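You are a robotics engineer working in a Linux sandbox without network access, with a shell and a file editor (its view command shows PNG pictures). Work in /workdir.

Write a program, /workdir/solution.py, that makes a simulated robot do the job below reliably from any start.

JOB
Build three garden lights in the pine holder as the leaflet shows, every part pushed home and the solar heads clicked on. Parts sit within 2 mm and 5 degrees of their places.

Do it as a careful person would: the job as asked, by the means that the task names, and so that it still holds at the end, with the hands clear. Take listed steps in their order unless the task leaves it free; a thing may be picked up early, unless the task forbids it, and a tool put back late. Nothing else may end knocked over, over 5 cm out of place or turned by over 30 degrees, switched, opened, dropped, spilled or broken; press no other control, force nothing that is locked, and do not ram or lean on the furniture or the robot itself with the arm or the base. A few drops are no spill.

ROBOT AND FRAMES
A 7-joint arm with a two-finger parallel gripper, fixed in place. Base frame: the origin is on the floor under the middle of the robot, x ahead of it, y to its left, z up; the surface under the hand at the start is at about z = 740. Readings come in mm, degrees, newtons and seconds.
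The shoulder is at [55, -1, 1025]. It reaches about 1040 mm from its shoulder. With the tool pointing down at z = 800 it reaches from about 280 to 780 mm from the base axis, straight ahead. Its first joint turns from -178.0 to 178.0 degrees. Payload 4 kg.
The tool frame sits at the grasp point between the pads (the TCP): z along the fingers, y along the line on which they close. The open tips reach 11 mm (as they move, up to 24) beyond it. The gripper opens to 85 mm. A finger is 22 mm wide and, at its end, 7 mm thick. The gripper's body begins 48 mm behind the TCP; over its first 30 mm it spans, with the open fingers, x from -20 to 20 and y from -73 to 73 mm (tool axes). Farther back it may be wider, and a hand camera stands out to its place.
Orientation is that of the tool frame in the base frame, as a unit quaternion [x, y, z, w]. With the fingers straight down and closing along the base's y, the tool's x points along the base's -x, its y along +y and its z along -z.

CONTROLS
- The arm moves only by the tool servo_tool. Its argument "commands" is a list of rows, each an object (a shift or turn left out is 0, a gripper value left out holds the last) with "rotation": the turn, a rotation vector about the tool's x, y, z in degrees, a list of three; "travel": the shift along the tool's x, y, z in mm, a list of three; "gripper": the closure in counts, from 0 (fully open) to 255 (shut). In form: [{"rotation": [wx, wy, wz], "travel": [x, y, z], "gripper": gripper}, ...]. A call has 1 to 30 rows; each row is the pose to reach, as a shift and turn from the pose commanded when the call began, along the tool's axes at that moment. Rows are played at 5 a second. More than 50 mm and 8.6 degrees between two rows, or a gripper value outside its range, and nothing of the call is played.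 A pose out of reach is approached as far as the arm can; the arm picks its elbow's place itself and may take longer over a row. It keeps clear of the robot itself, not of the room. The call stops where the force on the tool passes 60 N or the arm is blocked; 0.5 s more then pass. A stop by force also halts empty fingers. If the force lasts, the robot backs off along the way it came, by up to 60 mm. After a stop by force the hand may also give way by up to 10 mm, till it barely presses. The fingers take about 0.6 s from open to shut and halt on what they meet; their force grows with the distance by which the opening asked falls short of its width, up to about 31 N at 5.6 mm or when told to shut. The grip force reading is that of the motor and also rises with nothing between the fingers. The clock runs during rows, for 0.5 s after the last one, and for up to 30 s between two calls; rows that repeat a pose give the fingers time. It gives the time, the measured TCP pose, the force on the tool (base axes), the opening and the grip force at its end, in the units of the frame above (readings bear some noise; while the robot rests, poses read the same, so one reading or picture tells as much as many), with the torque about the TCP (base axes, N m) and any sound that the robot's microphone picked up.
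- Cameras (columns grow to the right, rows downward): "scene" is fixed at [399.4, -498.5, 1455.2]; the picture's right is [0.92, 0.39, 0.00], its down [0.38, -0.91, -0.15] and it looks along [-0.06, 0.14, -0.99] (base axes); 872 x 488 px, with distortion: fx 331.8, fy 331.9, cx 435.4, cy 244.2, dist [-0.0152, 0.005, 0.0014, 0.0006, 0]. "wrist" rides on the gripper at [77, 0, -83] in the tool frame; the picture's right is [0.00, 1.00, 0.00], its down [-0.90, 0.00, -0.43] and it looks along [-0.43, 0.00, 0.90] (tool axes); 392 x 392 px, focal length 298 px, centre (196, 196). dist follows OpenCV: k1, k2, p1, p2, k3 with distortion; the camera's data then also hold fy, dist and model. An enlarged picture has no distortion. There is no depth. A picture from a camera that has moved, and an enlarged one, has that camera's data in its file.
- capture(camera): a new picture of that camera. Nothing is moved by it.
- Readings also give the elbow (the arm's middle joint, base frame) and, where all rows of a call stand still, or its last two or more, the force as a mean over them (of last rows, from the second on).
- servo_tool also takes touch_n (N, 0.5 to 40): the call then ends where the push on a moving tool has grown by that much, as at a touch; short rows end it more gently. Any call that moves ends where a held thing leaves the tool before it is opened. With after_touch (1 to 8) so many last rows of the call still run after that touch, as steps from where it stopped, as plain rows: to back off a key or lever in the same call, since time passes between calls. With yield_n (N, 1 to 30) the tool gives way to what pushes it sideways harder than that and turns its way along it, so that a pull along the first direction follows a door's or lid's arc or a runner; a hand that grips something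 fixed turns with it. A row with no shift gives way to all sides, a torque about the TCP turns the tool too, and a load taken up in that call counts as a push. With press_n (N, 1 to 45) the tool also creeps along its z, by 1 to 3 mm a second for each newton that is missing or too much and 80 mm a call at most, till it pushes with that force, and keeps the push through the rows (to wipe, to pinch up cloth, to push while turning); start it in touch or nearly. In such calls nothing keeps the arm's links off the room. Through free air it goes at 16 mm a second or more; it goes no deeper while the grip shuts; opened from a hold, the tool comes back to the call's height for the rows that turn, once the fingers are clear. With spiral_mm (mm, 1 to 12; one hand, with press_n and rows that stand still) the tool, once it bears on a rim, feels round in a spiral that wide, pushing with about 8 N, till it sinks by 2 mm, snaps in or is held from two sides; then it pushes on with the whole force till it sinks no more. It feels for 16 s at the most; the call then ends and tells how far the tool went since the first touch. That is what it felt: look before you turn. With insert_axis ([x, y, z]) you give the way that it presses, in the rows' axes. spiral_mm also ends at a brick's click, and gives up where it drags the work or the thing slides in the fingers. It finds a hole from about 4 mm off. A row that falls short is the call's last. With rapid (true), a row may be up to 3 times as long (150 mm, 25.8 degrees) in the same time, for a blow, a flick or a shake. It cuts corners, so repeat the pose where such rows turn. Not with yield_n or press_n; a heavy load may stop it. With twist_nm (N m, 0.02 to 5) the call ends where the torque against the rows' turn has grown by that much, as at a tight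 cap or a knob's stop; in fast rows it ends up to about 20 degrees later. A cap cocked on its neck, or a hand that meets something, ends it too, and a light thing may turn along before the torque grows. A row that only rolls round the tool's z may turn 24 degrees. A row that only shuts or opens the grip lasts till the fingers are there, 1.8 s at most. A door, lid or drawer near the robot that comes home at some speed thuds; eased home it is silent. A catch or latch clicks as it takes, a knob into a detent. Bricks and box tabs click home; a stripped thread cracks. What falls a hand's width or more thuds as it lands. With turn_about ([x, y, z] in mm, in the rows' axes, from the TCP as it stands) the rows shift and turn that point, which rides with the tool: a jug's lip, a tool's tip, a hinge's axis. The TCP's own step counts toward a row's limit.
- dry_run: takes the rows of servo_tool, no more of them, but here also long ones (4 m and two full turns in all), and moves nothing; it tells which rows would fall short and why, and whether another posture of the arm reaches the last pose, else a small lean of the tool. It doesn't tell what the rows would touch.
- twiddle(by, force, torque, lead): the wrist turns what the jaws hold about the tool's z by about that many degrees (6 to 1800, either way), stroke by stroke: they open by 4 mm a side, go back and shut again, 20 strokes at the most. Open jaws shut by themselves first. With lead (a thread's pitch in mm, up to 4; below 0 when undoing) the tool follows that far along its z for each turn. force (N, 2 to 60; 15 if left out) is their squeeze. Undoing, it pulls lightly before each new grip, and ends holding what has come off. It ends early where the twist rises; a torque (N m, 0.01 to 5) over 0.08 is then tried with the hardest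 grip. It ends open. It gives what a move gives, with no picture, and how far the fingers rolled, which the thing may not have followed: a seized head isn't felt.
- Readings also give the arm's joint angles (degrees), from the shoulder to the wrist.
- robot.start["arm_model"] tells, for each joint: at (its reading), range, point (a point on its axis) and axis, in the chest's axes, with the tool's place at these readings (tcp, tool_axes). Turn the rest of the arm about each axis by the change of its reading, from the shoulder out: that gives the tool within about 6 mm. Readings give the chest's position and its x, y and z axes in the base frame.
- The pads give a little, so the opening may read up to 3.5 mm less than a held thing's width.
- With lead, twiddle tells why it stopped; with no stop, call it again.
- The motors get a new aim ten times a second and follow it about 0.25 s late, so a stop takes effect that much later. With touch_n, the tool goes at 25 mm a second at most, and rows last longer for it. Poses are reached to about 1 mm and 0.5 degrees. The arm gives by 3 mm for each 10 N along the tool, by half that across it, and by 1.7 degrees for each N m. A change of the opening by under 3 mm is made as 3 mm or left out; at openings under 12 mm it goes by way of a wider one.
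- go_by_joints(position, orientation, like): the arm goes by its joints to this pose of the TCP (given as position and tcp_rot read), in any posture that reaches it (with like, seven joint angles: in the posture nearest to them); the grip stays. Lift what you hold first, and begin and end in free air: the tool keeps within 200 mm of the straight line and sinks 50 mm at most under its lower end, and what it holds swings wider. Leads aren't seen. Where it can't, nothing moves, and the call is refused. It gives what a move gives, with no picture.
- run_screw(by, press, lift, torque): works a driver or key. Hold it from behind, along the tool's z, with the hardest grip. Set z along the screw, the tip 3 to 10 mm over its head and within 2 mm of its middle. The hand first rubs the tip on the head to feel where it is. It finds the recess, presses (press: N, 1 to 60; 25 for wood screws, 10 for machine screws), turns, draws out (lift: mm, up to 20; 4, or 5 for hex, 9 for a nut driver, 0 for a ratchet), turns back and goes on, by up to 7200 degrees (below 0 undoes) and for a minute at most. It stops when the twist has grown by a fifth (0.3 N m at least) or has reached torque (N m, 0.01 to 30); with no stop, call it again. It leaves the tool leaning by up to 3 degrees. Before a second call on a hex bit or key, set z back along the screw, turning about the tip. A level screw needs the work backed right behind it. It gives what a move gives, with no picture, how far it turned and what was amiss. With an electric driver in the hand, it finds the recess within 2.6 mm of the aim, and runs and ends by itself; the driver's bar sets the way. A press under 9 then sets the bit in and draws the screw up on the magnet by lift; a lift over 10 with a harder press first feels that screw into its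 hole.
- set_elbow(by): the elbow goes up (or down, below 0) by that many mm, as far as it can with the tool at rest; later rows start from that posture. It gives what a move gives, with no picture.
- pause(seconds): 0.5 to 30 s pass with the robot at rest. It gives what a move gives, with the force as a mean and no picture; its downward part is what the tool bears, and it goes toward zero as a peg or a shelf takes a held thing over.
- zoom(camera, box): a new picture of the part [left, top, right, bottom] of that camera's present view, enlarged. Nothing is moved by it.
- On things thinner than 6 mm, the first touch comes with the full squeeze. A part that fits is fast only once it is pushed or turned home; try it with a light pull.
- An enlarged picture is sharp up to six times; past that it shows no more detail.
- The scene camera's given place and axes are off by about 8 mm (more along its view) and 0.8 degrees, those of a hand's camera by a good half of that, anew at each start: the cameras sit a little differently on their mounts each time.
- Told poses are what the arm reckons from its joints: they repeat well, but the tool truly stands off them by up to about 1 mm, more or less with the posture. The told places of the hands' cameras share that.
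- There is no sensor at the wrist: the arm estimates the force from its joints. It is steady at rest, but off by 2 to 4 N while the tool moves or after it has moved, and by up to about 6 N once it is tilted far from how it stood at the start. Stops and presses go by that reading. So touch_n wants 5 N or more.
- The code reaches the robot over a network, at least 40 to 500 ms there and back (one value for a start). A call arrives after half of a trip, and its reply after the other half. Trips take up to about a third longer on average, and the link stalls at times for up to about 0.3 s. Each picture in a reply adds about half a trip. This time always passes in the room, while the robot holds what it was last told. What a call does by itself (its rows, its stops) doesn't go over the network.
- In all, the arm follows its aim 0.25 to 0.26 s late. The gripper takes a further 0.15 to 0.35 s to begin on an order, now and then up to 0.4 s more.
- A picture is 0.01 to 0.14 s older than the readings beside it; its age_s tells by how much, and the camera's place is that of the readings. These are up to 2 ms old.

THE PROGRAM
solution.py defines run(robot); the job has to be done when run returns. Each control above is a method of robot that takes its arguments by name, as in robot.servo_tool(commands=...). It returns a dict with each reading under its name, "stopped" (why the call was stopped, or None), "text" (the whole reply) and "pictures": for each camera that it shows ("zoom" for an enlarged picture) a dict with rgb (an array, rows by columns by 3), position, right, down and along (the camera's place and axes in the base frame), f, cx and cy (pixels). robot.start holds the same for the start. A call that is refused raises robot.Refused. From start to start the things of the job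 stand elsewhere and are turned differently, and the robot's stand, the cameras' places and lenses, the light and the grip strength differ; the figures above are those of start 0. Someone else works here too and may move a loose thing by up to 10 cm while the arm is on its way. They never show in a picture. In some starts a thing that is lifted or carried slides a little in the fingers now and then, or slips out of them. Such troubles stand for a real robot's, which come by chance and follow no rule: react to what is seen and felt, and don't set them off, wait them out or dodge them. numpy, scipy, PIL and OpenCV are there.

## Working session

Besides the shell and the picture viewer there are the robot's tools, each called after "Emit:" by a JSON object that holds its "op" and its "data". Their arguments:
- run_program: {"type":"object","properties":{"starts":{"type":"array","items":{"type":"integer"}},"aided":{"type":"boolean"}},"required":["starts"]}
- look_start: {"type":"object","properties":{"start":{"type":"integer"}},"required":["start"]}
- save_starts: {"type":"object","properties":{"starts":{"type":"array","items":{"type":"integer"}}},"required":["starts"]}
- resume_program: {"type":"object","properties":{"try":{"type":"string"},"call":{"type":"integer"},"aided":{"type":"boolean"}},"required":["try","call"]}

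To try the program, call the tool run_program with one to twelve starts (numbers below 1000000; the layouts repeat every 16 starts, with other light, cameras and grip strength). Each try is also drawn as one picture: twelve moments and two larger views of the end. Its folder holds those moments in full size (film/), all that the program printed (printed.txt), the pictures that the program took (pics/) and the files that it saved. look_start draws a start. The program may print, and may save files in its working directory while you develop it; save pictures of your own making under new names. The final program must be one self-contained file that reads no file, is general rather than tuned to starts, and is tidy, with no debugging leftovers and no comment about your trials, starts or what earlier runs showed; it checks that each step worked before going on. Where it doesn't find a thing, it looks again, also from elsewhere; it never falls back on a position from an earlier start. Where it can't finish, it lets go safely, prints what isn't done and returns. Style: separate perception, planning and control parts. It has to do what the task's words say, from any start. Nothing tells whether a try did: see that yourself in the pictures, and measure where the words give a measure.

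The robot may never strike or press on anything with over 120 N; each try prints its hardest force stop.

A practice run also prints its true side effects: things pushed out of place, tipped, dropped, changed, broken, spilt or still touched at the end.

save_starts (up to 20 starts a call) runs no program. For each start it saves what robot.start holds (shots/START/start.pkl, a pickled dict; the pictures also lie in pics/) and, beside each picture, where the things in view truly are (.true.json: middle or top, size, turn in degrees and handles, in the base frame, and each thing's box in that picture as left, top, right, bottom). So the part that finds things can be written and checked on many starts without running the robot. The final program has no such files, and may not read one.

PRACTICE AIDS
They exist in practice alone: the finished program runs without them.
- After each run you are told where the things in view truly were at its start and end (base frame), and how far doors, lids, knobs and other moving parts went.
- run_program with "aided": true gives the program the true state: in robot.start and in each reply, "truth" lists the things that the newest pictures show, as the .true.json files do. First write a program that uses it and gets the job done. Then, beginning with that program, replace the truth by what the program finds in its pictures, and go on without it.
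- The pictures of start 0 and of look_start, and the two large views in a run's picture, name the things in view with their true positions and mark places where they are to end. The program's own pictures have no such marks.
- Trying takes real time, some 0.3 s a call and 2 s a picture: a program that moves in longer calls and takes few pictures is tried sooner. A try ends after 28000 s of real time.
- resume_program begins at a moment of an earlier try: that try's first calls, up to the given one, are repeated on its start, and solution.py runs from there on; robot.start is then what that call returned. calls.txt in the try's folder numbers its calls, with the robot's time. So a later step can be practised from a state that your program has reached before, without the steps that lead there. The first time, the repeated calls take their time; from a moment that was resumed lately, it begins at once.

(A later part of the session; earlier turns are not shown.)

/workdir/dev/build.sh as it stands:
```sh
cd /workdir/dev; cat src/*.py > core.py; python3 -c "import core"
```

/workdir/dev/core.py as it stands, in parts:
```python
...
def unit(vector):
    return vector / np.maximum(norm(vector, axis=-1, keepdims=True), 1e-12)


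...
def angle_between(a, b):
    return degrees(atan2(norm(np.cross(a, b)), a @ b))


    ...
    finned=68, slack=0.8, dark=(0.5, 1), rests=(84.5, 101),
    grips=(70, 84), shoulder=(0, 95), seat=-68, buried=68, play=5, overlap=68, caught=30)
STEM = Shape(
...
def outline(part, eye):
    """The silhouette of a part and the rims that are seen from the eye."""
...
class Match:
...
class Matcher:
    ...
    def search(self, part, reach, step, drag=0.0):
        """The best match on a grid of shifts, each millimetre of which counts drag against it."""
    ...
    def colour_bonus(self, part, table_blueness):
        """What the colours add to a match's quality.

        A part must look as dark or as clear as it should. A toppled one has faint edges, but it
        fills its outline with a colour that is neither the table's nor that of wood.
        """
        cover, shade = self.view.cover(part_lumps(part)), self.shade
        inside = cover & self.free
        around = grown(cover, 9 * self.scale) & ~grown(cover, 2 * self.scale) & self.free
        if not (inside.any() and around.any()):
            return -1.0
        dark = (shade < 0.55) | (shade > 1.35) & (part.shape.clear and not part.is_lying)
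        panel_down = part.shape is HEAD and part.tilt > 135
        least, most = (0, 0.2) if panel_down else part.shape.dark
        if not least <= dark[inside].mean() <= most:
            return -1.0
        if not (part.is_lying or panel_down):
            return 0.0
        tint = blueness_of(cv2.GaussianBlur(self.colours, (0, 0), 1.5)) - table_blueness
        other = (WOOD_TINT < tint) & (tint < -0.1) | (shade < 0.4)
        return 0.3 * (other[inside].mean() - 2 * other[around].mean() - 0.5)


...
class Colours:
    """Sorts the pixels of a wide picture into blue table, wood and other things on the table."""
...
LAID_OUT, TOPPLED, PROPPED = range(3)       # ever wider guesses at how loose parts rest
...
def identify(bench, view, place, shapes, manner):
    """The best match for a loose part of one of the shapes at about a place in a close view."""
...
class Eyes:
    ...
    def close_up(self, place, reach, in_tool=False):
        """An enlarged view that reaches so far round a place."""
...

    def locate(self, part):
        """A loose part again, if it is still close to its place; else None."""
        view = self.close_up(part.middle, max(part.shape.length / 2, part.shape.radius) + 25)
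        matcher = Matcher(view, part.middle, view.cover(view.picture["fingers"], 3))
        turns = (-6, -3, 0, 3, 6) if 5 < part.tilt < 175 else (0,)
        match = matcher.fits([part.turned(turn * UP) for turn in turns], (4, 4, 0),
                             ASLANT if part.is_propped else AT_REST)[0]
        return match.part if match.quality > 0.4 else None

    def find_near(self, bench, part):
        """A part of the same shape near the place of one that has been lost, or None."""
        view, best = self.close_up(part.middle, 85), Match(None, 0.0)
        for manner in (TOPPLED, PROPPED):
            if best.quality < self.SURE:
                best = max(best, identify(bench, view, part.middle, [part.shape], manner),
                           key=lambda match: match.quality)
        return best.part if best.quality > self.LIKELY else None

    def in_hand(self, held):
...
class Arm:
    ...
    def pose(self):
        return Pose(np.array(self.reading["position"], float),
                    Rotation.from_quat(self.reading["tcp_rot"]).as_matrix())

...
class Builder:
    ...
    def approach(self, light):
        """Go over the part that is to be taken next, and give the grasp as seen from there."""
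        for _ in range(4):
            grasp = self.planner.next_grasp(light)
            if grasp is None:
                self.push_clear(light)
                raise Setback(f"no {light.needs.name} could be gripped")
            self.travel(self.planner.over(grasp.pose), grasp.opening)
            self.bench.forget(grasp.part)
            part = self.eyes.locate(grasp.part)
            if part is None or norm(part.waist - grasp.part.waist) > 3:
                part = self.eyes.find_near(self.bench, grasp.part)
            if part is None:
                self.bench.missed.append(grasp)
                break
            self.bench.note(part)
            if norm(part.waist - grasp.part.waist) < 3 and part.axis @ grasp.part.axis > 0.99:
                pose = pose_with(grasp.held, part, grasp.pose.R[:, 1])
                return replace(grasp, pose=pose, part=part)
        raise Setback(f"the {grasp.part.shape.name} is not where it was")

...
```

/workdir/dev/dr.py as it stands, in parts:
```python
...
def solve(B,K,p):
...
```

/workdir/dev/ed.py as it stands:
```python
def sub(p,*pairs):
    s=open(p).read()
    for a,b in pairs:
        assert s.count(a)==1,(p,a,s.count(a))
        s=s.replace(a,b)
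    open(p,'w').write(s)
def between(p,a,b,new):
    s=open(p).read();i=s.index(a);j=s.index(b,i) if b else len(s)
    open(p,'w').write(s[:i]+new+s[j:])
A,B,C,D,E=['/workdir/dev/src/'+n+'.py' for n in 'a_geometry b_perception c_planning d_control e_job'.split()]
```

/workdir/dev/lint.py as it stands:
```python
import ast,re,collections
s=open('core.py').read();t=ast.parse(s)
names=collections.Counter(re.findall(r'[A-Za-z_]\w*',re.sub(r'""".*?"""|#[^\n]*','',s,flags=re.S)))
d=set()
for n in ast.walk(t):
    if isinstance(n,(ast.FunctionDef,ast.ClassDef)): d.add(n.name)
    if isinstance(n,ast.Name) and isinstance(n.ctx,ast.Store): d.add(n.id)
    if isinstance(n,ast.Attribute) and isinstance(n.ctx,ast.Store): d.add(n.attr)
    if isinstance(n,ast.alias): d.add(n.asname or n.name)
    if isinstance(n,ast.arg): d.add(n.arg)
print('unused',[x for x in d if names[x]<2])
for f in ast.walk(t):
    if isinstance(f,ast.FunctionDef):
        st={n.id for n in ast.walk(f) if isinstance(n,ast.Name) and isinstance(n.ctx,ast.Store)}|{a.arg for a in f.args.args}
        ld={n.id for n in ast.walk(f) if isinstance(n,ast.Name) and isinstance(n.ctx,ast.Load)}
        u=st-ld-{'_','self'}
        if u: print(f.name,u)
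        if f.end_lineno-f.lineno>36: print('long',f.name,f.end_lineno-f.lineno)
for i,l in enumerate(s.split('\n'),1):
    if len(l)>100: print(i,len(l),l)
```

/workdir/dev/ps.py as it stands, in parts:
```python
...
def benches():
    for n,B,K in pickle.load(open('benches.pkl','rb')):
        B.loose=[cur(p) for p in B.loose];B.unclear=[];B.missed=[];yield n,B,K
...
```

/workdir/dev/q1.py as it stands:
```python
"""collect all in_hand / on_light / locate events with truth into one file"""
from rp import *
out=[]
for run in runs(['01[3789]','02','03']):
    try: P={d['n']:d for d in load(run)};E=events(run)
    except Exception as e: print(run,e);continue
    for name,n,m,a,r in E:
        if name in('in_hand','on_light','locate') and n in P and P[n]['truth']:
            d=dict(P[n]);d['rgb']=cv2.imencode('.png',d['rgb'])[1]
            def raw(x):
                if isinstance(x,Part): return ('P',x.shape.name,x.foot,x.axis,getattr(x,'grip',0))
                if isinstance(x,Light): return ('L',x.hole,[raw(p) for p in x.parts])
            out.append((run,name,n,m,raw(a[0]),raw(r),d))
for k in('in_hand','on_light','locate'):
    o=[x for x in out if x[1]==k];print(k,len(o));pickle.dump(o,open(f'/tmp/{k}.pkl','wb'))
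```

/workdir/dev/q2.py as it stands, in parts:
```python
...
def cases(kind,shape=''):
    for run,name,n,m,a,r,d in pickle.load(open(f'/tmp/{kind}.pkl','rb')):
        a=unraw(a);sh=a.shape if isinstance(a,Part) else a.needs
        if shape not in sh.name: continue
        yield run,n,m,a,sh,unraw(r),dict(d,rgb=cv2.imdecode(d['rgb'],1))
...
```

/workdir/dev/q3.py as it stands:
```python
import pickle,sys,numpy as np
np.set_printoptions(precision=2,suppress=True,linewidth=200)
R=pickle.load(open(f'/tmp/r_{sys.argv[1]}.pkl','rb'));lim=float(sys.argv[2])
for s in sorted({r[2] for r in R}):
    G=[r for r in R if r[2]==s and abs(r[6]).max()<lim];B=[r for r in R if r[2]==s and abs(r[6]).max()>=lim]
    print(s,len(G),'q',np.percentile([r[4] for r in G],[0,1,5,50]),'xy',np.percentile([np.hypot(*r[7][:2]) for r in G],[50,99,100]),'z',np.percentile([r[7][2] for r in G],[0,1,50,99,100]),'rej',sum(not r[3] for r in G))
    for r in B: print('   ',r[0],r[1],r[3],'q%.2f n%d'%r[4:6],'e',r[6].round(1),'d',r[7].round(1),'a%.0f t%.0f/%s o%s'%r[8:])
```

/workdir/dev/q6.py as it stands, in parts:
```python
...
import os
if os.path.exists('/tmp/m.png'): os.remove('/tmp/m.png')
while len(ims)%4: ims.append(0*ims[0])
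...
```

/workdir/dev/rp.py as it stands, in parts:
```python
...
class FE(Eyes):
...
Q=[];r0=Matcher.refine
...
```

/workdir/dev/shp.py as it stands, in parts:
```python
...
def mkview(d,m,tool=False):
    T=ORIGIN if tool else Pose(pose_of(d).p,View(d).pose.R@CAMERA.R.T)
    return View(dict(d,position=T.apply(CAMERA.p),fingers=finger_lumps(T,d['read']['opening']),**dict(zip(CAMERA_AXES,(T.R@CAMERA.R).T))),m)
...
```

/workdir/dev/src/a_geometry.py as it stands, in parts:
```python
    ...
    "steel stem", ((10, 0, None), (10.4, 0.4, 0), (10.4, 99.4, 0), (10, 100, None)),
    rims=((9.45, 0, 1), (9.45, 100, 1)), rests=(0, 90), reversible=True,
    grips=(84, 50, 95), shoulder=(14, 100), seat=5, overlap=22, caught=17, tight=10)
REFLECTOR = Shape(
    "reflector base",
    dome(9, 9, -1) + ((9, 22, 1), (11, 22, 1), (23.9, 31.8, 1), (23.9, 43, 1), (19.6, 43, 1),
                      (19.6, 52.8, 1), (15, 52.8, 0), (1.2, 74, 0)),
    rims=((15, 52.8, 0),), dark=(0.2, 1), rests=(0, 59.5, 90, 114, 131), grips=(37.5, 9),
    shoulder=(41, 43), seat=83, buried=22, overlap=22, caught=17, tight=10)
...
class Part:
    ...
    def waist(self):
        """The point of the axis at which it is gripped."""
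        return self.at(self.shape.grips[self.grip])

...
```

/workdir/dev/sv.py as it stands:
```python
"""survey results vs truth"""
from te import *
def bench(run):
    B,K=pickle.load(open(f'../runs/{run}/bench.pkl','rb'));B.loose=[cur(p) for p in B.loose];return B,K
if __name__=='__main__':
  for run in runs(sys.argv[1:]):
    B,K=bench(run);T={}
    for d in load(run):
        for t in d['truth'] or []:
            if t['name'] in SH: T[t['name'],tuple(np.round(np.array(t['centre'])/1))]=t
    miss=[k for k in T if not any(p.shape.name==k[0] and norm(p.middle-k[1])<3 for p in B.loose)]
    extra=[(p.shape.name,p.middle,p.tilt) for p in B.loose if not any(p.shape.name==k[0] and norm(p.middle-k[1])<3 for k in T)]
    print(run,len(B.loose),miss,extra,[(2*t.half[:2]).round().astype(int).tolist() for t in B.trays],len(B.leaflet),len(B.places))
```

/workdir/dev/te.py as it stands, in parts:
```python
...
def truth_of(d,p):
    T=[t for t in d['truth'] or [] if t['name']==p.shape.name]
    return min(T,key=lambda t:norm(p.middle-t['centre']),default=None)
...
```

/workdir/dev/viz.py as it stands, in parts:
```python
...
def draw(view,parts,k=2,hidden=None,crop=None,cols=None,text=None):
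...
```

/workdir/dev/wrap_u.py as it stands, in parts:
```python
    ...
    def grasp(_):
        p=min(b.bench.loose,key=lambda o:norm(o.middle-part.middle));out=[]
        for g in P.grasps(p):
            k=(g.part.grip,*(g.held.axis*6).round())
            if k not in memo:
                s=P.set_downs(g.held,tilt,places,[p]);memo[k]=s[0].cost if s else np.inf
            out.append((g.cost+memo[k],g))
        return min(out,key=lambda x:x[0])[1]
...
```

```bash
cd /workdir/dev; export OMP_NUM_THREADS=1 OPENBLAS_NUM_THREADS=1; cat ir.py ir2.py ir3.py ir.sh | cut -c1-260
cp src/a_geometry.py /tmp/a_geo.bak
python3 - <<'E'
from ed import *
sub(A,('''    rims=((9.45, 0, 1), (9.45, 100, 1)), rests=(0, 90), reversible=True,
    grips=(84, 50, 95), shoulder=(14, 100), seat=5, overlap=22, caught=17, tight=10)''','''    rims=((9.45, 0, 1), (10.4, 0, 0), (9.45, 100, 1), (10.4, 100, 0)), rests=(0, 90),
    reversible=True, grips=(84, 50, 95), shoulder=(14, 100), seat=5, overlap=22, caught=17,
    tight=10)'''))
E
./build.sh; python3 q9.py stem core 10 v > /tmp/a.txt 2>&1 & (python3 q2.py on_light stem; python3 q3.py on_light 3; python3 q2.py locate stem; python3 q3.py locate 3 | head -3) > /tmp/b.txt 2>&1; wait; cat /tmp/a.txt /tmp/b.txt
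```

```text
"""identify regression: true toppled parts and phantoms.  ir.py part(0/1)"""
from ps import *
BS={n:B for n,B,K in benches()}
def cases():
    for run in runs(['023_start7','023_start80','024','019_start69','019_start64','022_start75']):
        L=load(run);P={d['n']:d for d in L};B=BS[int(run.split('start')[1])%16];seen=[]
        tb=np.median([Colours(View(d)).table_blueness for d in [d for d in L if d['cam']=='wrist'][:5]])
        for name,n,m,a,r in events(run):
            if name!='identify' or a[1]!=1: continue
            d=P[n];key=np.r_[a[0],d['read']['position']]
            if any(norm(key-k)<30 for k in seen): continue
            seen.append(key);B.loose=[];B.missed=[];B.table_blueness=tb
            yield run,n,B,mkview(d,m),a[0],d
def texture(v,p):
    M=Matcher(v,p.middle);ins=shrunk(v.cover(part_lumps(p)),2*M.scale)
    s=norm(M.slopes[M.FINE].mean(-1),axis=-1);return np.median(s[ins]) if ins.any() else 0,np.median(s)
if __name__=='__main__':
  R=[]
  for i,(run,n,B,v,place,d) in enumerate(cases()):
    if i%2!=int(sys.argv[1]): continue
    for sh in (SPIKE,STEM,LENS,HEAD):
        x=identify(B,v,place,[sh],TOPPLED)
        if x.part is None or x.quality<.3: continue
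        t=truth_of(d,x.part);ok=t is not None and norm(x.part.middle-t['centre'])<6 and (abs(x.part.tilt-(t.get('tilt') or 0))<8 or sh is SPIKE)
        near=min(d['truth'],key=lambda t:norm((x.part.middle-t['centre'])[:2]),default=dict(name='-'))['name']
        R.append((run,n,sh.name,round(x.part.tilt),x.quality,ok,*texture(v,x.part),near,x.part.middle))
  pickle.dump(R,open(f'/tmp/ir{sys.argv[1]}.pkl','wb'))
"""identify regression on cached cases"""
from ps import *
BS={n:B for n,B,K in benches()};R=[]
for i,(run,n,trays,tb,v,place,truth,names) in enumerate(pickle.load(open('ir_cases.pkl','rb'))):
    if i%2!=int(sys.argv[1]): continue
    B=BS[int(run.split('start')[1])%16];B.loose=[];B.missed=[];B.table_blueness=tb
    for nm in names:
        x=identify(B,v,place,[SH[nm]],TOPPLED)
        if x.part is None: continue
        t=truth_of(dict(truth=truth),x.part);ok=t is not None and norm(x.part.middle-t['centre'])<6 and (abs(x.part.tilt-(t.get('tilt') or 0))<8 or 'spike' in nm)
        near=min(truth,key=lambda t:norm((x.part.middle-t['centre'])[:2]),default=dict(name='-',centre=0*X))
        R.append((run,n,nm,round(x.part.tilt),x.quality,ok,i,x.part,near['name'] if norm((near['centre']-x.part.middle)[:2])<50 else '-'))
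pickle.dump(R,open(f'/tmp/is{sys.argv[1]}.pkl','wb'))
from ps import *
C=pickle.load(open('ir_cases.pkl','rb'));BS={n:B for n,B,K in benches()}
R=sum((pickle.load(open(f'/tmp/is{i}.pkl','rb')) for i in (0,1)),[]);D=collections.defaultdict(list)
np.set_printoptions(precision=2)
def fill(r):
    run,n,trays,tb,v,place,truth,names=C[r[6]];p=cur(r[7]);M=Matcher(v,place,BS[int(run.split('start')[1])%16].hidden_in(v))
    tint=blueness_of(cv2.GaussianBlur(M.colours,(0,0),1.5))-tb;light=M.colours.mean(2);light/=np.percentile(light[~M.hidden],70)
    fg=(tint<-.1)&(tint>WOOD_TINT)|(light<.4)
    ins=v.cover(part_lumps(p));ring=grown(ins,9*M.scale)&~grown(ins,2*M.scale)&~M.hidden
    return fg[ins&~M.hidden].mean(),fg[ring].mean()
for r in R: D[r[2][-4:],int(round(r[3]/90))*90,bool(r[5])].append((r[4],*(fill(r) if len(sys.argv)>1 else (0,0)),r))
for k in sorted(D):
    L=sorted(D[k],key=lambda x:x[0]+.3*(x[1]-2*x[2]));A=np.array([x[:3] for x in L])
    print(*k,len(L),*[f'{nm}{np.percentile(A[:,j],[0,50,100])}' for j,nm in enumerate(('q','in','out')) if A[:,j].any()],' '.join(f'({x[3][0][2]}{x[3][0][-2:]}:{x[3][1]} {x[0]:.2f} {x[1]:.1f} {x[2]:.1f} {x[3][8][-4:]})' for x in (L[:3] if k[2] else L[-3:])))
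export OMP_NUM_THREADS=1 OPENBLAS_NUM_THREADS=1; python3 ir.py 0 & python3 ir.py 1; wait; python3 - <<'E'
import pickle,numpy as np,collections
R=sum((pickle.load(open(f'/tmp/ir{i}.pkl','rb')) for i in (0,1)),[]);D=collections.defaultdict(list)
for r in R: D[r[2][-4:],int(round(r[3]/90))*90,bool(r[5])].append(r)
for k in sorted(D):
    L=sorted(D[k],key=lambda r:r[4]);q=np.array([r[4] for r in L]);t=np.array([r[6] for r in L])
    print(*k,len(L),'q',np.percentile(q,[0,25,50,100]).round(2),'tex',np.percentile(t,[0,50,100]).round(3),'' if k[2] else [(r[0][2]+r[0][-2:],r[1],round(r[4],2),round(float(r[6]),2),r[8][-5:]) for r in L[-3:]])
E
2 019_start65 205 pe0.6 q0.80 n124 e [-2.3 -1.5 -3.8] d [2.8 0.1 3.1] a5 t1/0
2 019_start72 277 pe1.2 q0.82 n124 e [-2.5  1.8 -4.2] d [-7.6  0.1  1.2] a4 t1/0
2 025_start87 527 pe0.5 q0.84 n116 e [-2.3 -0.4 -4.5] d [2.  0.  4.1] a1 t1/0
2 026_start87 475 pe1.1 q0.82 n119 e [-2.4  1.6 -3.8] d [-7.1 -0.2  5.4] a7 t1/0
2 031_start116 251 pe0.8 q0.83 n114 e [-0.9 -2.1 -3.8] d [-1.6  0.  -0.8] a0 t1/0
0 031_start116 295 pe13.9 q0.74 n124 e [2.2 2.4 2.4] d [-7.7  0.1  9.1] a6 t6/3
0 031_start132 292 pe6.4 q0.79 n105 e [0.3 1.3 3.8] d [-1.5  0.   1.9] a0 t0/1
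0 034_start123 306 pe5.0 q0.74 n100 e [3.  1.9 5.1] d [ 0.8 -0.   0.1] a3 t2/0
2 034_start127 191 pe1.2 q0.86 n120 e [-0.8 -2.3 -3.2] d [2.5 0.  2.2] a6 t1/0
0 034_start131 273 pe20.0 q0.76 n135 e [-2.3  0.7 -6.5] d [-7.1 -0.3 25.9] a2 t2/1
core stem hard 9 e>3: 6 e>5: 2 tilt>3: 0 >6: 0 mean 3.82 qmin 0.68
core stem plain 50 e>3: 1 e>5: 0 tilt>3: 0 >6: 0 mean 1.02 qmin 0.68
core stem perturbed 50 e>3: 16 e>5: 2 tilt>3: 0 >6: 0 mean 2.59 qmin 0.73
steel stem 246 q [0.73 0.8  0.82 0.87] xy [1.03 1.65 1.73] z [-6.43 -2.93 -1.95 -1.08 -0.48] rej 0
    017_start34 222 True q0.89 n125 e [ 0.4  0.5 -3.6] d [-0.2  1.1 -2.2] a0 t0/0 o38.4
    017_start34 265 True q0.84 n125 e [ 0.5  1.2 -3.3] d [-0.4  0.9 -1.9] a0 t0/0 o37.2
    017_start36 265 True q0.87 n121 e [-1.  -0.5 -3.2] d [-0.7 -0.4 -3.1] a0 t0/0 o38.1
    017_start46 332 True q0.89 n121 e [-1.3  1.3 -3.2] d [-1.   0.6 -2.6] a0 t0/0 o38.0
    018_start59 346 True q0.85 n119 e [-1.2 -0.2 -3.3] d [-1.1 -0.5 -3.2] a0 t0/0 o38.1
    027_start91 397 True q0.78 n115 e [-0.6  0.1 -3.2] d [-0.5 -0.4 -3.2] a0 t0/0 o37.4
    031_start116 319 True q0.80 n115 e [-0.5 -0.6 -3.1] d [-0.3 -0.7 -3.1] a0 t0/0 o38.0
    034_start121 316 True q0.81 n119 e [-1.   0.1 -3.2] d [-0.8  0.6 -2.9] a0 t0/0 o38.5
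    034_start123 328 True q0.79 n113 e [-0.8 -0.3 -3.7] d [-0.9 -0.3 -3.7] a0 t0/0 o38.0
steel stem 526 q [0.56 0.57 0.59 0.68] xy [0.37 1.91 2.36] z [-0.56 -0.29 -0.14  0.17  0.29] rej 0
    019_start66 268 False q0.11 n167 e [81.1  2.5 -0. ] d [-3.7  4.3 -0. ] a0 t0/23 o40.4
    019_start66 378 True q0.61 n167 e [ -5.1   2.6 -11.9] d [-3.8  2.   0.1] a0 t1/0 o37.6
```

```bash
cd /workdir/dev; export OMP_NUM_THREADS=1 OPENBLAS_NUM_THREADS=1; cp /tmp/a_geo.bak src/a_geometry.py; ./build.sh
cat > q11.py <<'E'
"""second look: for hover looks of toppled or weakly matched parts, what the TOPPLED and PROPPED tiers give"""
from q2 import *
from ps import benches
BS={n:B for n,B,K in benches()};k=0;seen=set()
if len(sys.argv)>2: object.__setattr__(REFLECTOR,'rests',(0,59.5,90,114))
for run,n,m,a,sh,r0_,d in cases('locate'):
    if int(run[:3])<22 or d['read']['position'][2]-a.waist[2]<55: continue
    if len(sys.argv)>2 and run!='034_start121': continue
    Q.clear();r=FE(d,m).locate(a)
    if r is None: continue
    q=[x for x in Q if x.part.foot is r.foot][0].quality
    if q>.62: continue
    k+=1
    if k%2!=int(sys.argv[1]) and len(sys.argv)<3: continue
    B=BS[int(run.split('start')[1])%16];B.loose=[];B.missed=[];v=mkview(d,m);B.table_blueness=Colours(v).table_blueness
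    t=truth_of(d,r);s=f"{run} {n} {sh.name[-5:]} true t{t.get('tilt')} | loc q{q:.2f} t{r.tilt:.0f} e{norm(r.middle-t['centre']):.1f}"
    for mn in (1,2):
        x=identify(B,v,a.middle,[sh],mn)
        s+=' | -' if x.part is None else f" | q{x.quality:.2f} t{x.part.tilt:.0f} e{norm(x.part.middle-t['centre']):.1f}"
    print(s,flush=True)
E
(python3 q11.py 0; python3 q11.py 0 x) > /tmp/a.txt 2>&1 & timeout 560 python3 q11.py 1 > /tmp/b.txt 2>&1; wait; sort /tmp/a.txt /tmp/b.txt
```

```text
022_start69 307  base true t0 | loc q0.49 t0 e1.0 | q0.66 t131 e13.1 | q0.70 t125 e11.3
022_start76 314  base true t0 | loc q0.55 t0 e0.7 | q0.71 t131 e12.7 | q0.65 t130 e12.6
022_start76 357  base true t0 | loc q0.59 t0 e0.3 | q0.71 t0 e0.3 | q0.61 t129 e12.0
023_start77 172  lens true t86 | loc q0.48 t85 e4.9 | q0.90 t85 e1.2 | q0.90 t86 e1.0
023_start78 1211  head true t91 | loc q0.40 t90 e3.4 | q0.88 t90 e0.2 | q0.88 t91 e0.6
024_start78 929  head true t91 | loc q0.41 t88 e1.8 | q0.79 t90 e0.5 | q0.81 t91 e0.5
024_start78 960  head true t91 | loc q0.62 t91 e0.8 | q0.67 t91 e0.8 | q0.67 t91 e0.8
024_start78 964  head true t91 | loc q0.60 t91 e0.8 | q0.66 t91 e0.8 | q0.66 t91 e0.8
024_start85 566  base true t0 | loc q0.50 t0 e0.4 | q0.62 t131 e13.0 | q0.55 t46 e6.5
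024_start85 821  lens true t86 | loc q0.53 t114 e195.2 | - | q0.44 t97 e195.6
025_start85 511  base true t0 | loc q0.50 t0 e0.2 | q0.68 t131 e12.9 | q0.54 t46 e7.6
025_start86 170  lens true t86 | loc q0.45 t85 e3.8 | q0.50 t84 e3.3 | q0.60 t90 e5.3
025_start86 174  lens true t86 | loc q0.59 t85 e1.2 | q0.55 t85 e3.8 | q0.61 t90 e5.3
025_start88 481  base true t103 | loc q0.47 t90 e4.5 | q0.71 t114 e2.1 | q0.91 t103 e1.0
025_start88 488  base true t103 | loc q0.53 t114 e1.0 | q0.52 t114 e1.0 | q0.74 t102 e0.9
025_start88 510  base true t103 | loc q0.43 t90 e1.8 | q0.69 t114 e2.1 | q0.92 t104 e1.2
026_start85 518  base true t0 | loc q0.47 t0 e0.5 | q0.53 t114 e13.6 | q0.54 t128 e12.9
026_start85 783  lens true t180 | loc q0.50 t125 e224.1 | q0.26 t84 e205.0 | q0.44 t139 e217.4
026_start85 830  lens true t85 | loc q0.61 t84 e0.2 | q0.73 t84 e0.3 | q0.69 t89 e0.6
026_start85 834  lens true t85 | loc q0.61 t84 e0.5 | q0.73 t84 e0.6 | q0.71 t89 e0.6
026_start86 814  lens true t85 | loc q0.56 t84 e0.5 | q0.67 t84 e0.4 | q0.65 t88 e0.6
026_start89 614  base true t131 | loc q0.55 t114 e0.9 | q0.94 t131 e0.2 | q0.95 t131 e0.3
026_start89 617  base true t131 | loc q0.56 t114 e0.8 | q0.96 t131 e0.1 | q0.96 t131 e0.4
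026_start89 893  lens true t85 | loc q0.61 t85 e0.3 | q0.73 t84 e0.3 | q0.72 t88 e0.3
027_start91 116  base true t0 | loc q0.48 t0 e0.6 | q0.67 t131 e13.1 | q0.67 t124 e10.7
027_start92 128  base true t0 | loc q0.60 t0 e0.3 | q0.64 t131 e14.7 | q0.67 t119 e11.8
027_start92 429  base true t0 | loc q0.58 t0 e0.8 | q0.71 t0 e0.8 | q0.60 t129 e11.8
028_start101 322  base true t0 | loc q0.49 t0 e0.5 | q0.61 t131 e12.8 | q0.63 t126 e12.6
034_start121 410  base true t131 | loc q0.52 t59 e2.5 | q0.67 t114 e0.7 | q0.92 t132 e0.4
034_start121 410  base true t131 | loc q0.52 t59 e2.5 | q1.02 t131 e0.3 | q1.02 t132 e0.4
034_start123 333  base true t0 | loc q0.47 t0 e0.4 | q0.67 t131 e13.1 | q0.52 t130 e12.8
034_start124 316  base true t0 | loc q0.53 t0 e1.0 | q0.76 t131 e13.1 | q0.65 t129 e11.9
034_start124 360  base true t0 | loc q0.56 t0 e0.9 | q0.67 t0 e0.9 | q0.67 t129 e12.0
034_start133 312  base true t0 | loc q0.47 t0 e0.3 | q0.73 t131 e12.6 | q0.55 t46 e7.3
```

```bash
cd /workdir/dev; export OMP_NUM_THREADS=1 OPENBLAS_NUM_THREADS=1
cat > q12.py <<'E'
from q2 import *
from ps import benches
import os
BS={n:B for n,B,K in benches()}
want=[(a.split(':')[0],int(a.split(':')[1])) for a in sys.argv[1:]];ims=[]
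for run,n,m,a,sh,r0_,d in cases('locate','base'):
    if (run.replace('_start','_'),n) not in want: continue
    r=FE(d,m).locate(a);B=BS[int(run.split('start')[1])%16];B.loose=[];B.missed=[];v=mkview(d,m);B.table_blueness=Colours(v).table_blueness
    x=identify(B,v,a.middle,[sh],1);print(run,n,len(outline(r,v.pose.p).points),x.points,angle_between(v.pose.p-r.waist,UP))
    ims.append(draw(v,[r,x.part],2,cols=[(0,255,0),(255,0,0)])[150:650,150:650])
if os.path.exists('/tmp/m.png'): os.remove('/tmp/m.png')
cv2.imwrite('/tmp/m.png',np.hstack(ims)[:,:,::-1])
E
python3 q12.py 022_69:307 034_124:316 034_133:312 027_92:128
```

```text
022_start69 307 115 38.4 32.342964869849865
027_start92 128 124 37.199999999999996 38.47245051412078
034_start124 316 115 38.4 32.673021644331385
034_start133 312 106 38.4 31.865298253915814
```

View /tmp/m.png

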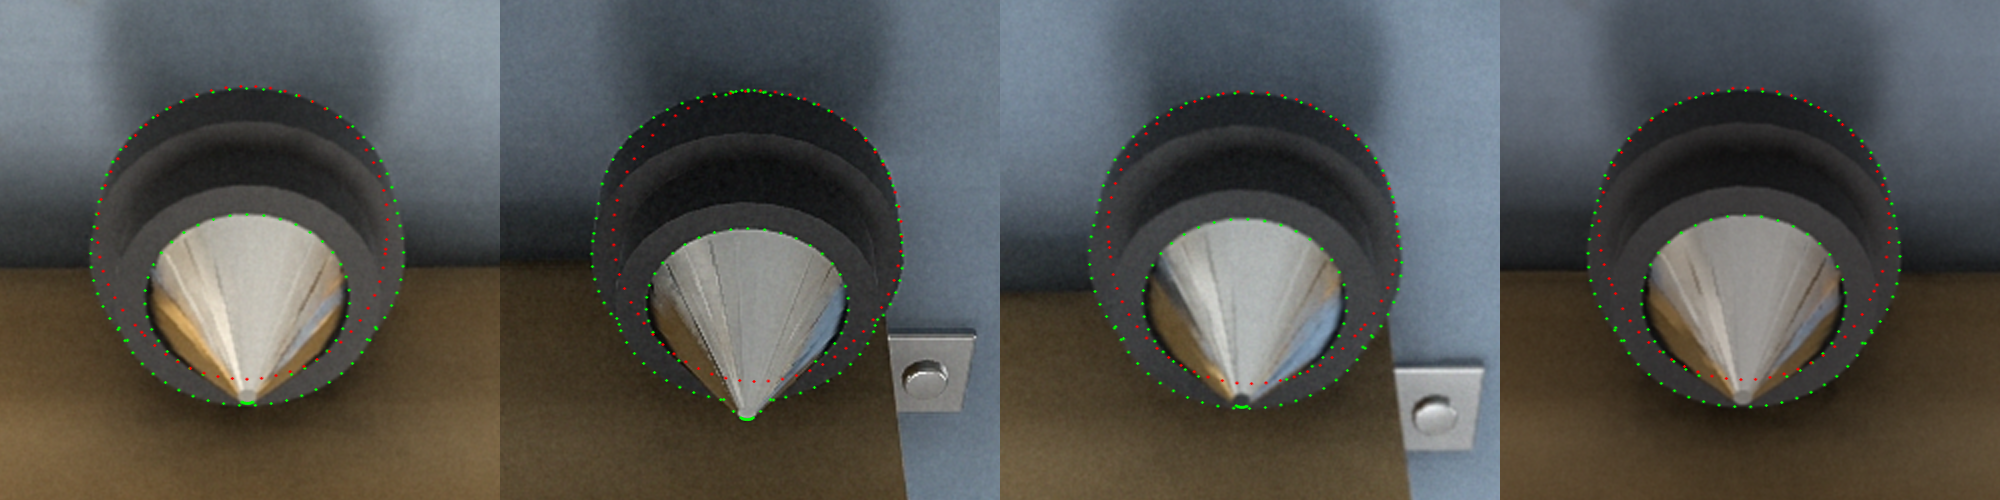

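```bash
cd /workdir/dev; export OMP_NUM_THREADS=1 OPENBLAS_NUM_THREADS=1
python3 - <<'E'
from ed import *
sub(B,('''        if not least <= dark[inside].mean() <= most:
            return -1.0
''','''        mirror_hidden = part.shape is REFLECTOR and part.axis @ self.view.pose.R[:, 2] > 0.6
        if (not least <= dark[inside].mean() <= most
                or mirror_hidden and np.mean(shade[inside] > 0.9) > 0.08):
            return -1.0
'''),
('''    def locate(self, part):
''','''    def locate(self, part, needed=0.4):
'''),
('''        return match.part if match.quality > 0.4 else None
''','''        return match.part if match.quality > needed else None
'''),
('''        """A part of the same shape near the place of one that has been lost, or None."""
        view, best = self.close_up(part.middle, 85), Match(None, 0.0)
        for manner in (TOPPLED, PROPPED):
            if best.quality < self.SURE:
                best = max(best, identify(bench, view, part.middle, [part.shape], manner),
                           key=lambda match: match.quality)
        return best.part if best.quality > self.LIKELY else None
''','''        """A loose part again, or one of its shape near its place; else None.

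        One way of lying is easily taken for another, so a toppled part has to match well.
        """
        seen = self.locate(part, 0.65) if part.is_lying else self.locate(part)
        if seen is not None and norm(seen.waist - part.waist) < 3:
            return seen
        view = self.close_up(part.middle, 85)
        best = identify(bench, view, part.middle, [part.shape], TOPPLED)
        if best.quality < self.SURE or best.part.is_lying and best.quality < 0.75:
            best = max(best, identify(bench, view, part.middle, [part.shape], PROPPED),
                       key=lambda match: match.quality)
        return best.part if best.quality > self.LIKELY else None
'''))
sub(B,('part.axis @ self.view.pose.R[:, 2] > 0.6','part.axis @ sight > 0.6'),
('''        mirror_hidden = part''','''        sight = unit(part.middle - self.view.pose.p)
        mirror_hidden = part'''))
sub(E,('''            part = self.eyes.locate(grasp.part)
            if part is None or norm(part.waist - grasp.part.waist) > 3:
                part = self.eyes.find_near(self.bench, grasp.part)
''','''            part = self.eyes.find_near(self.bench, grasp.part)
'''))
E
./build.sh; python3 lint.py
sed -i "s/cases('locate')/cases('locate','base')/" q11.py
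python3 q11.py 0 > /tmp/a.txt 2>&1 & python3 q11.py 1 > /tmp/b.txt 2>&1; wait; sort /tmp/a.txt /tmp/b.txt
```

```text
unused []
long calibrate 39
022_start69 307  base true t0 | loc q0.49 t0 e1.0 | q0.51 t60 e15.6 | q0.55 t58 e13.9
022_start76 314  base true t0 | loc q0.55 t0 e0.7 | q0.71 t0 e0.7 | q0.61 t48 e7.6
022_start76 357  base true t0 | loc q0.59 t0 e0.3 | q0.71 t0 e0.3 | q0.52 t12 e0.7
024_start85 566  base true t0 | loc q0.50 t0 e0.4 | q0.53 t60 e15.1 | q0.55 t46 e6.5
025_start85 511  base true t0 | loc q0.50 t0 e0.2 | q0.53 t59 e15.3 | q0.54 t46 e7.6
025_start88 481  base true t103 | loc q0.47 t90 e4.5 | q0.71 t114 e2.1 | q0.91 t103 e1.0
025_start88 488  base true t103 | loc q0.53 t114 e1.0 | q0.52 t114 e1.0 | q0.74 t102 e0.9
025_start88 510  base true t103 | loc q0.43 t90 e1.8 | q0.69 t114 e2.1 | q0.92 t104 e1.2
026_start85 518  base true t0 | loc q0.47 t0 e0.5 | q0.52 t60 e15.1 | q0.51 t58 e16.0
026_start89 614  base true t131 | loc q0.55 t114 e0.9 | q0.94 t131 e0.2 | q0.95 t131 e0.3
026_start89 617  base true t131 | loc q0.56 t114 e0.8 | q0.96 t131 e0.1 | q0.96 t131 e0.4
027_start91 116  base true t0 | loc q0.48 t0 e0.6 | q0.56 t0 e0.6 | q0.49 t49 e9.8
027_start92 128  base true t0 | loc q0.60 t0 e0.3 | q0.64 t131 e14.7 | q0.67 t119 e11.8
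027_start92 429  base true t0 | loc q0.58 t0 e0.8 | q0.71 t0 e0.8 | q0.49 t13 e0.9
028_start101 322  base true t0 | loc q0.49 t0 e0.5 | q0.52 t59 e15.2 | q0.53 t46 e5.9
034_start121 410  base true t131 | loc q0.52 t59 e2.5 | q1.02 t131 e0.3 | q1.02 t132 e0.4
034_start123 333  base true t0 | loc q0.47 t0 e0.4 | q0.57 t0 e0.4 | q0.51 t48 e10.9
034_start124 316  base true t0 | loc q0.53 t0 e1.0 | q0.62 t0 e1.0 | q0.60 t48 e9.1
034_start124 360  base true t0 | loc q0.56 t0 e0.9 | q0.67 t0 e0.9 | q0.51 t13 e0.9
034_start133 312  base true t0 | loc q0.47 t0 e0.3 | q0.53 t0 e0.3 | q0.55 t46 e7.3
```

```bash
cd /workdir/dev; python3 - <<'E'
import glob,re,collections
# how far short of home spike insertions ended
D=[]
for f in sorted(glob.glob('../runs/0[23]*/log.txt')):
    L=open(f).read().split('\n');home=None
    for i,l in enumerate(L):
        if '= choose_seating' in l:
            m=re.search(r'<\[\s*\S+\s+\S+\s+([\d.]+)',l);home=float(m.group(1)) if m and '<spike' in l else None
        if home and 'touch=7.0' in l and 'comma' in l: z=float(re.search(r'\[\S+, \S+, ([\d.]+)\]',l).group(1))
        if home and '= insert' in l:
            if '-> True' in l: D.append((round(z-home,1),f.split('/')[2],i))
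            home=None
D.sort();print(len(D),D[-12:])
E
```

```text
186 [(0.7, '034_start121', 189), (0.8, '021_start59', 99), (0.8, '027_start91', 204), (0.8, '028_start101', 188), (0.8, '028_start94', 154), (0.9, '024_start78', 443), (0.9, '028_start94', 206), (1.0, '028_start102', 151), (1.1, '026_start87', 274), (3.0, '034_start126', 90), (3.7, '023_start78', 678), (25.5, '034_start131', 218)]
```

```bash
cd /workdir/dev; export OMP_NUM_THREADS=1 OPENBLAS_NUM_THREADS=1
python3 - <<'E'
from ed import *
sub(B,('np.mean(shade[inside] > 0.9) > 0.08','np.mean(shade[inside] > 0.75) > 0.1'))
sub(A,('overlap=68, caught=30','overlap=68, caught=12'))
E
./build.sh; python3 lint.py
cat > d131.py <<'E'
from dr import *
import dr
r0=dr.resting
k=0
dr.resting=lambda s,t,y,l: r0(s,131 if s is REFLECTOR else t,y,l)
for c,n,B,K,p in cases(70):
    if p.shape is not REFLECTOR: continue
    k+=1
    if k%2!=int(sys.argv[1]): continue
    t=time.process_time();ok,out=solve(B,K,p);print(c,ok,f'r{norm((p.middle-K.shoulder)[:2]):.0f}',*out,f'{time.process_time()-t:.0f}s',flush=True)
E
timeout 500 python3 d131.py 0 > /tmp/a.txt 2>&1 & timeout 500 python3 d131.py 1 > /tmp/b.txt 2>&1; wait; sort -n /tmp/a.txt /tmp/b.txt; python3 q11.py 0 x; cat ../solution.py
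```

```text
unused []
long calibrate 39
0 True r772 [base g62 l53 t114] 44/22 97s
2 True r644 [base g74 l39 t90] 30/17 86s
3 True r662 [base g78 l48 t114] 43/26 74s
5 True r725 [base g45 l40 t90] 31/26 73s
9 True r814 75/38 1s
18 True r696 [base g37 l37 t90] 30/23 48s
28 True r471 [base g48 l45 t90] 39/25 171s
32 True r708 81/60 2s
38 True r581 201/43 1s
39 True r759 121/40 0s
51 True r422 54/34 1s
61 True r648 155/80 1s
65 True r367 96/40 1s
034_start121 410  base true t131 | loc q0.52 t59 e2.5 | q0.67 t114 e0.7 | q0.92 t132 e0.4
import sys; sys.path.insert(0,'/workdir/dev')
import dbg
def run(robot): dbg.go(robot)
```

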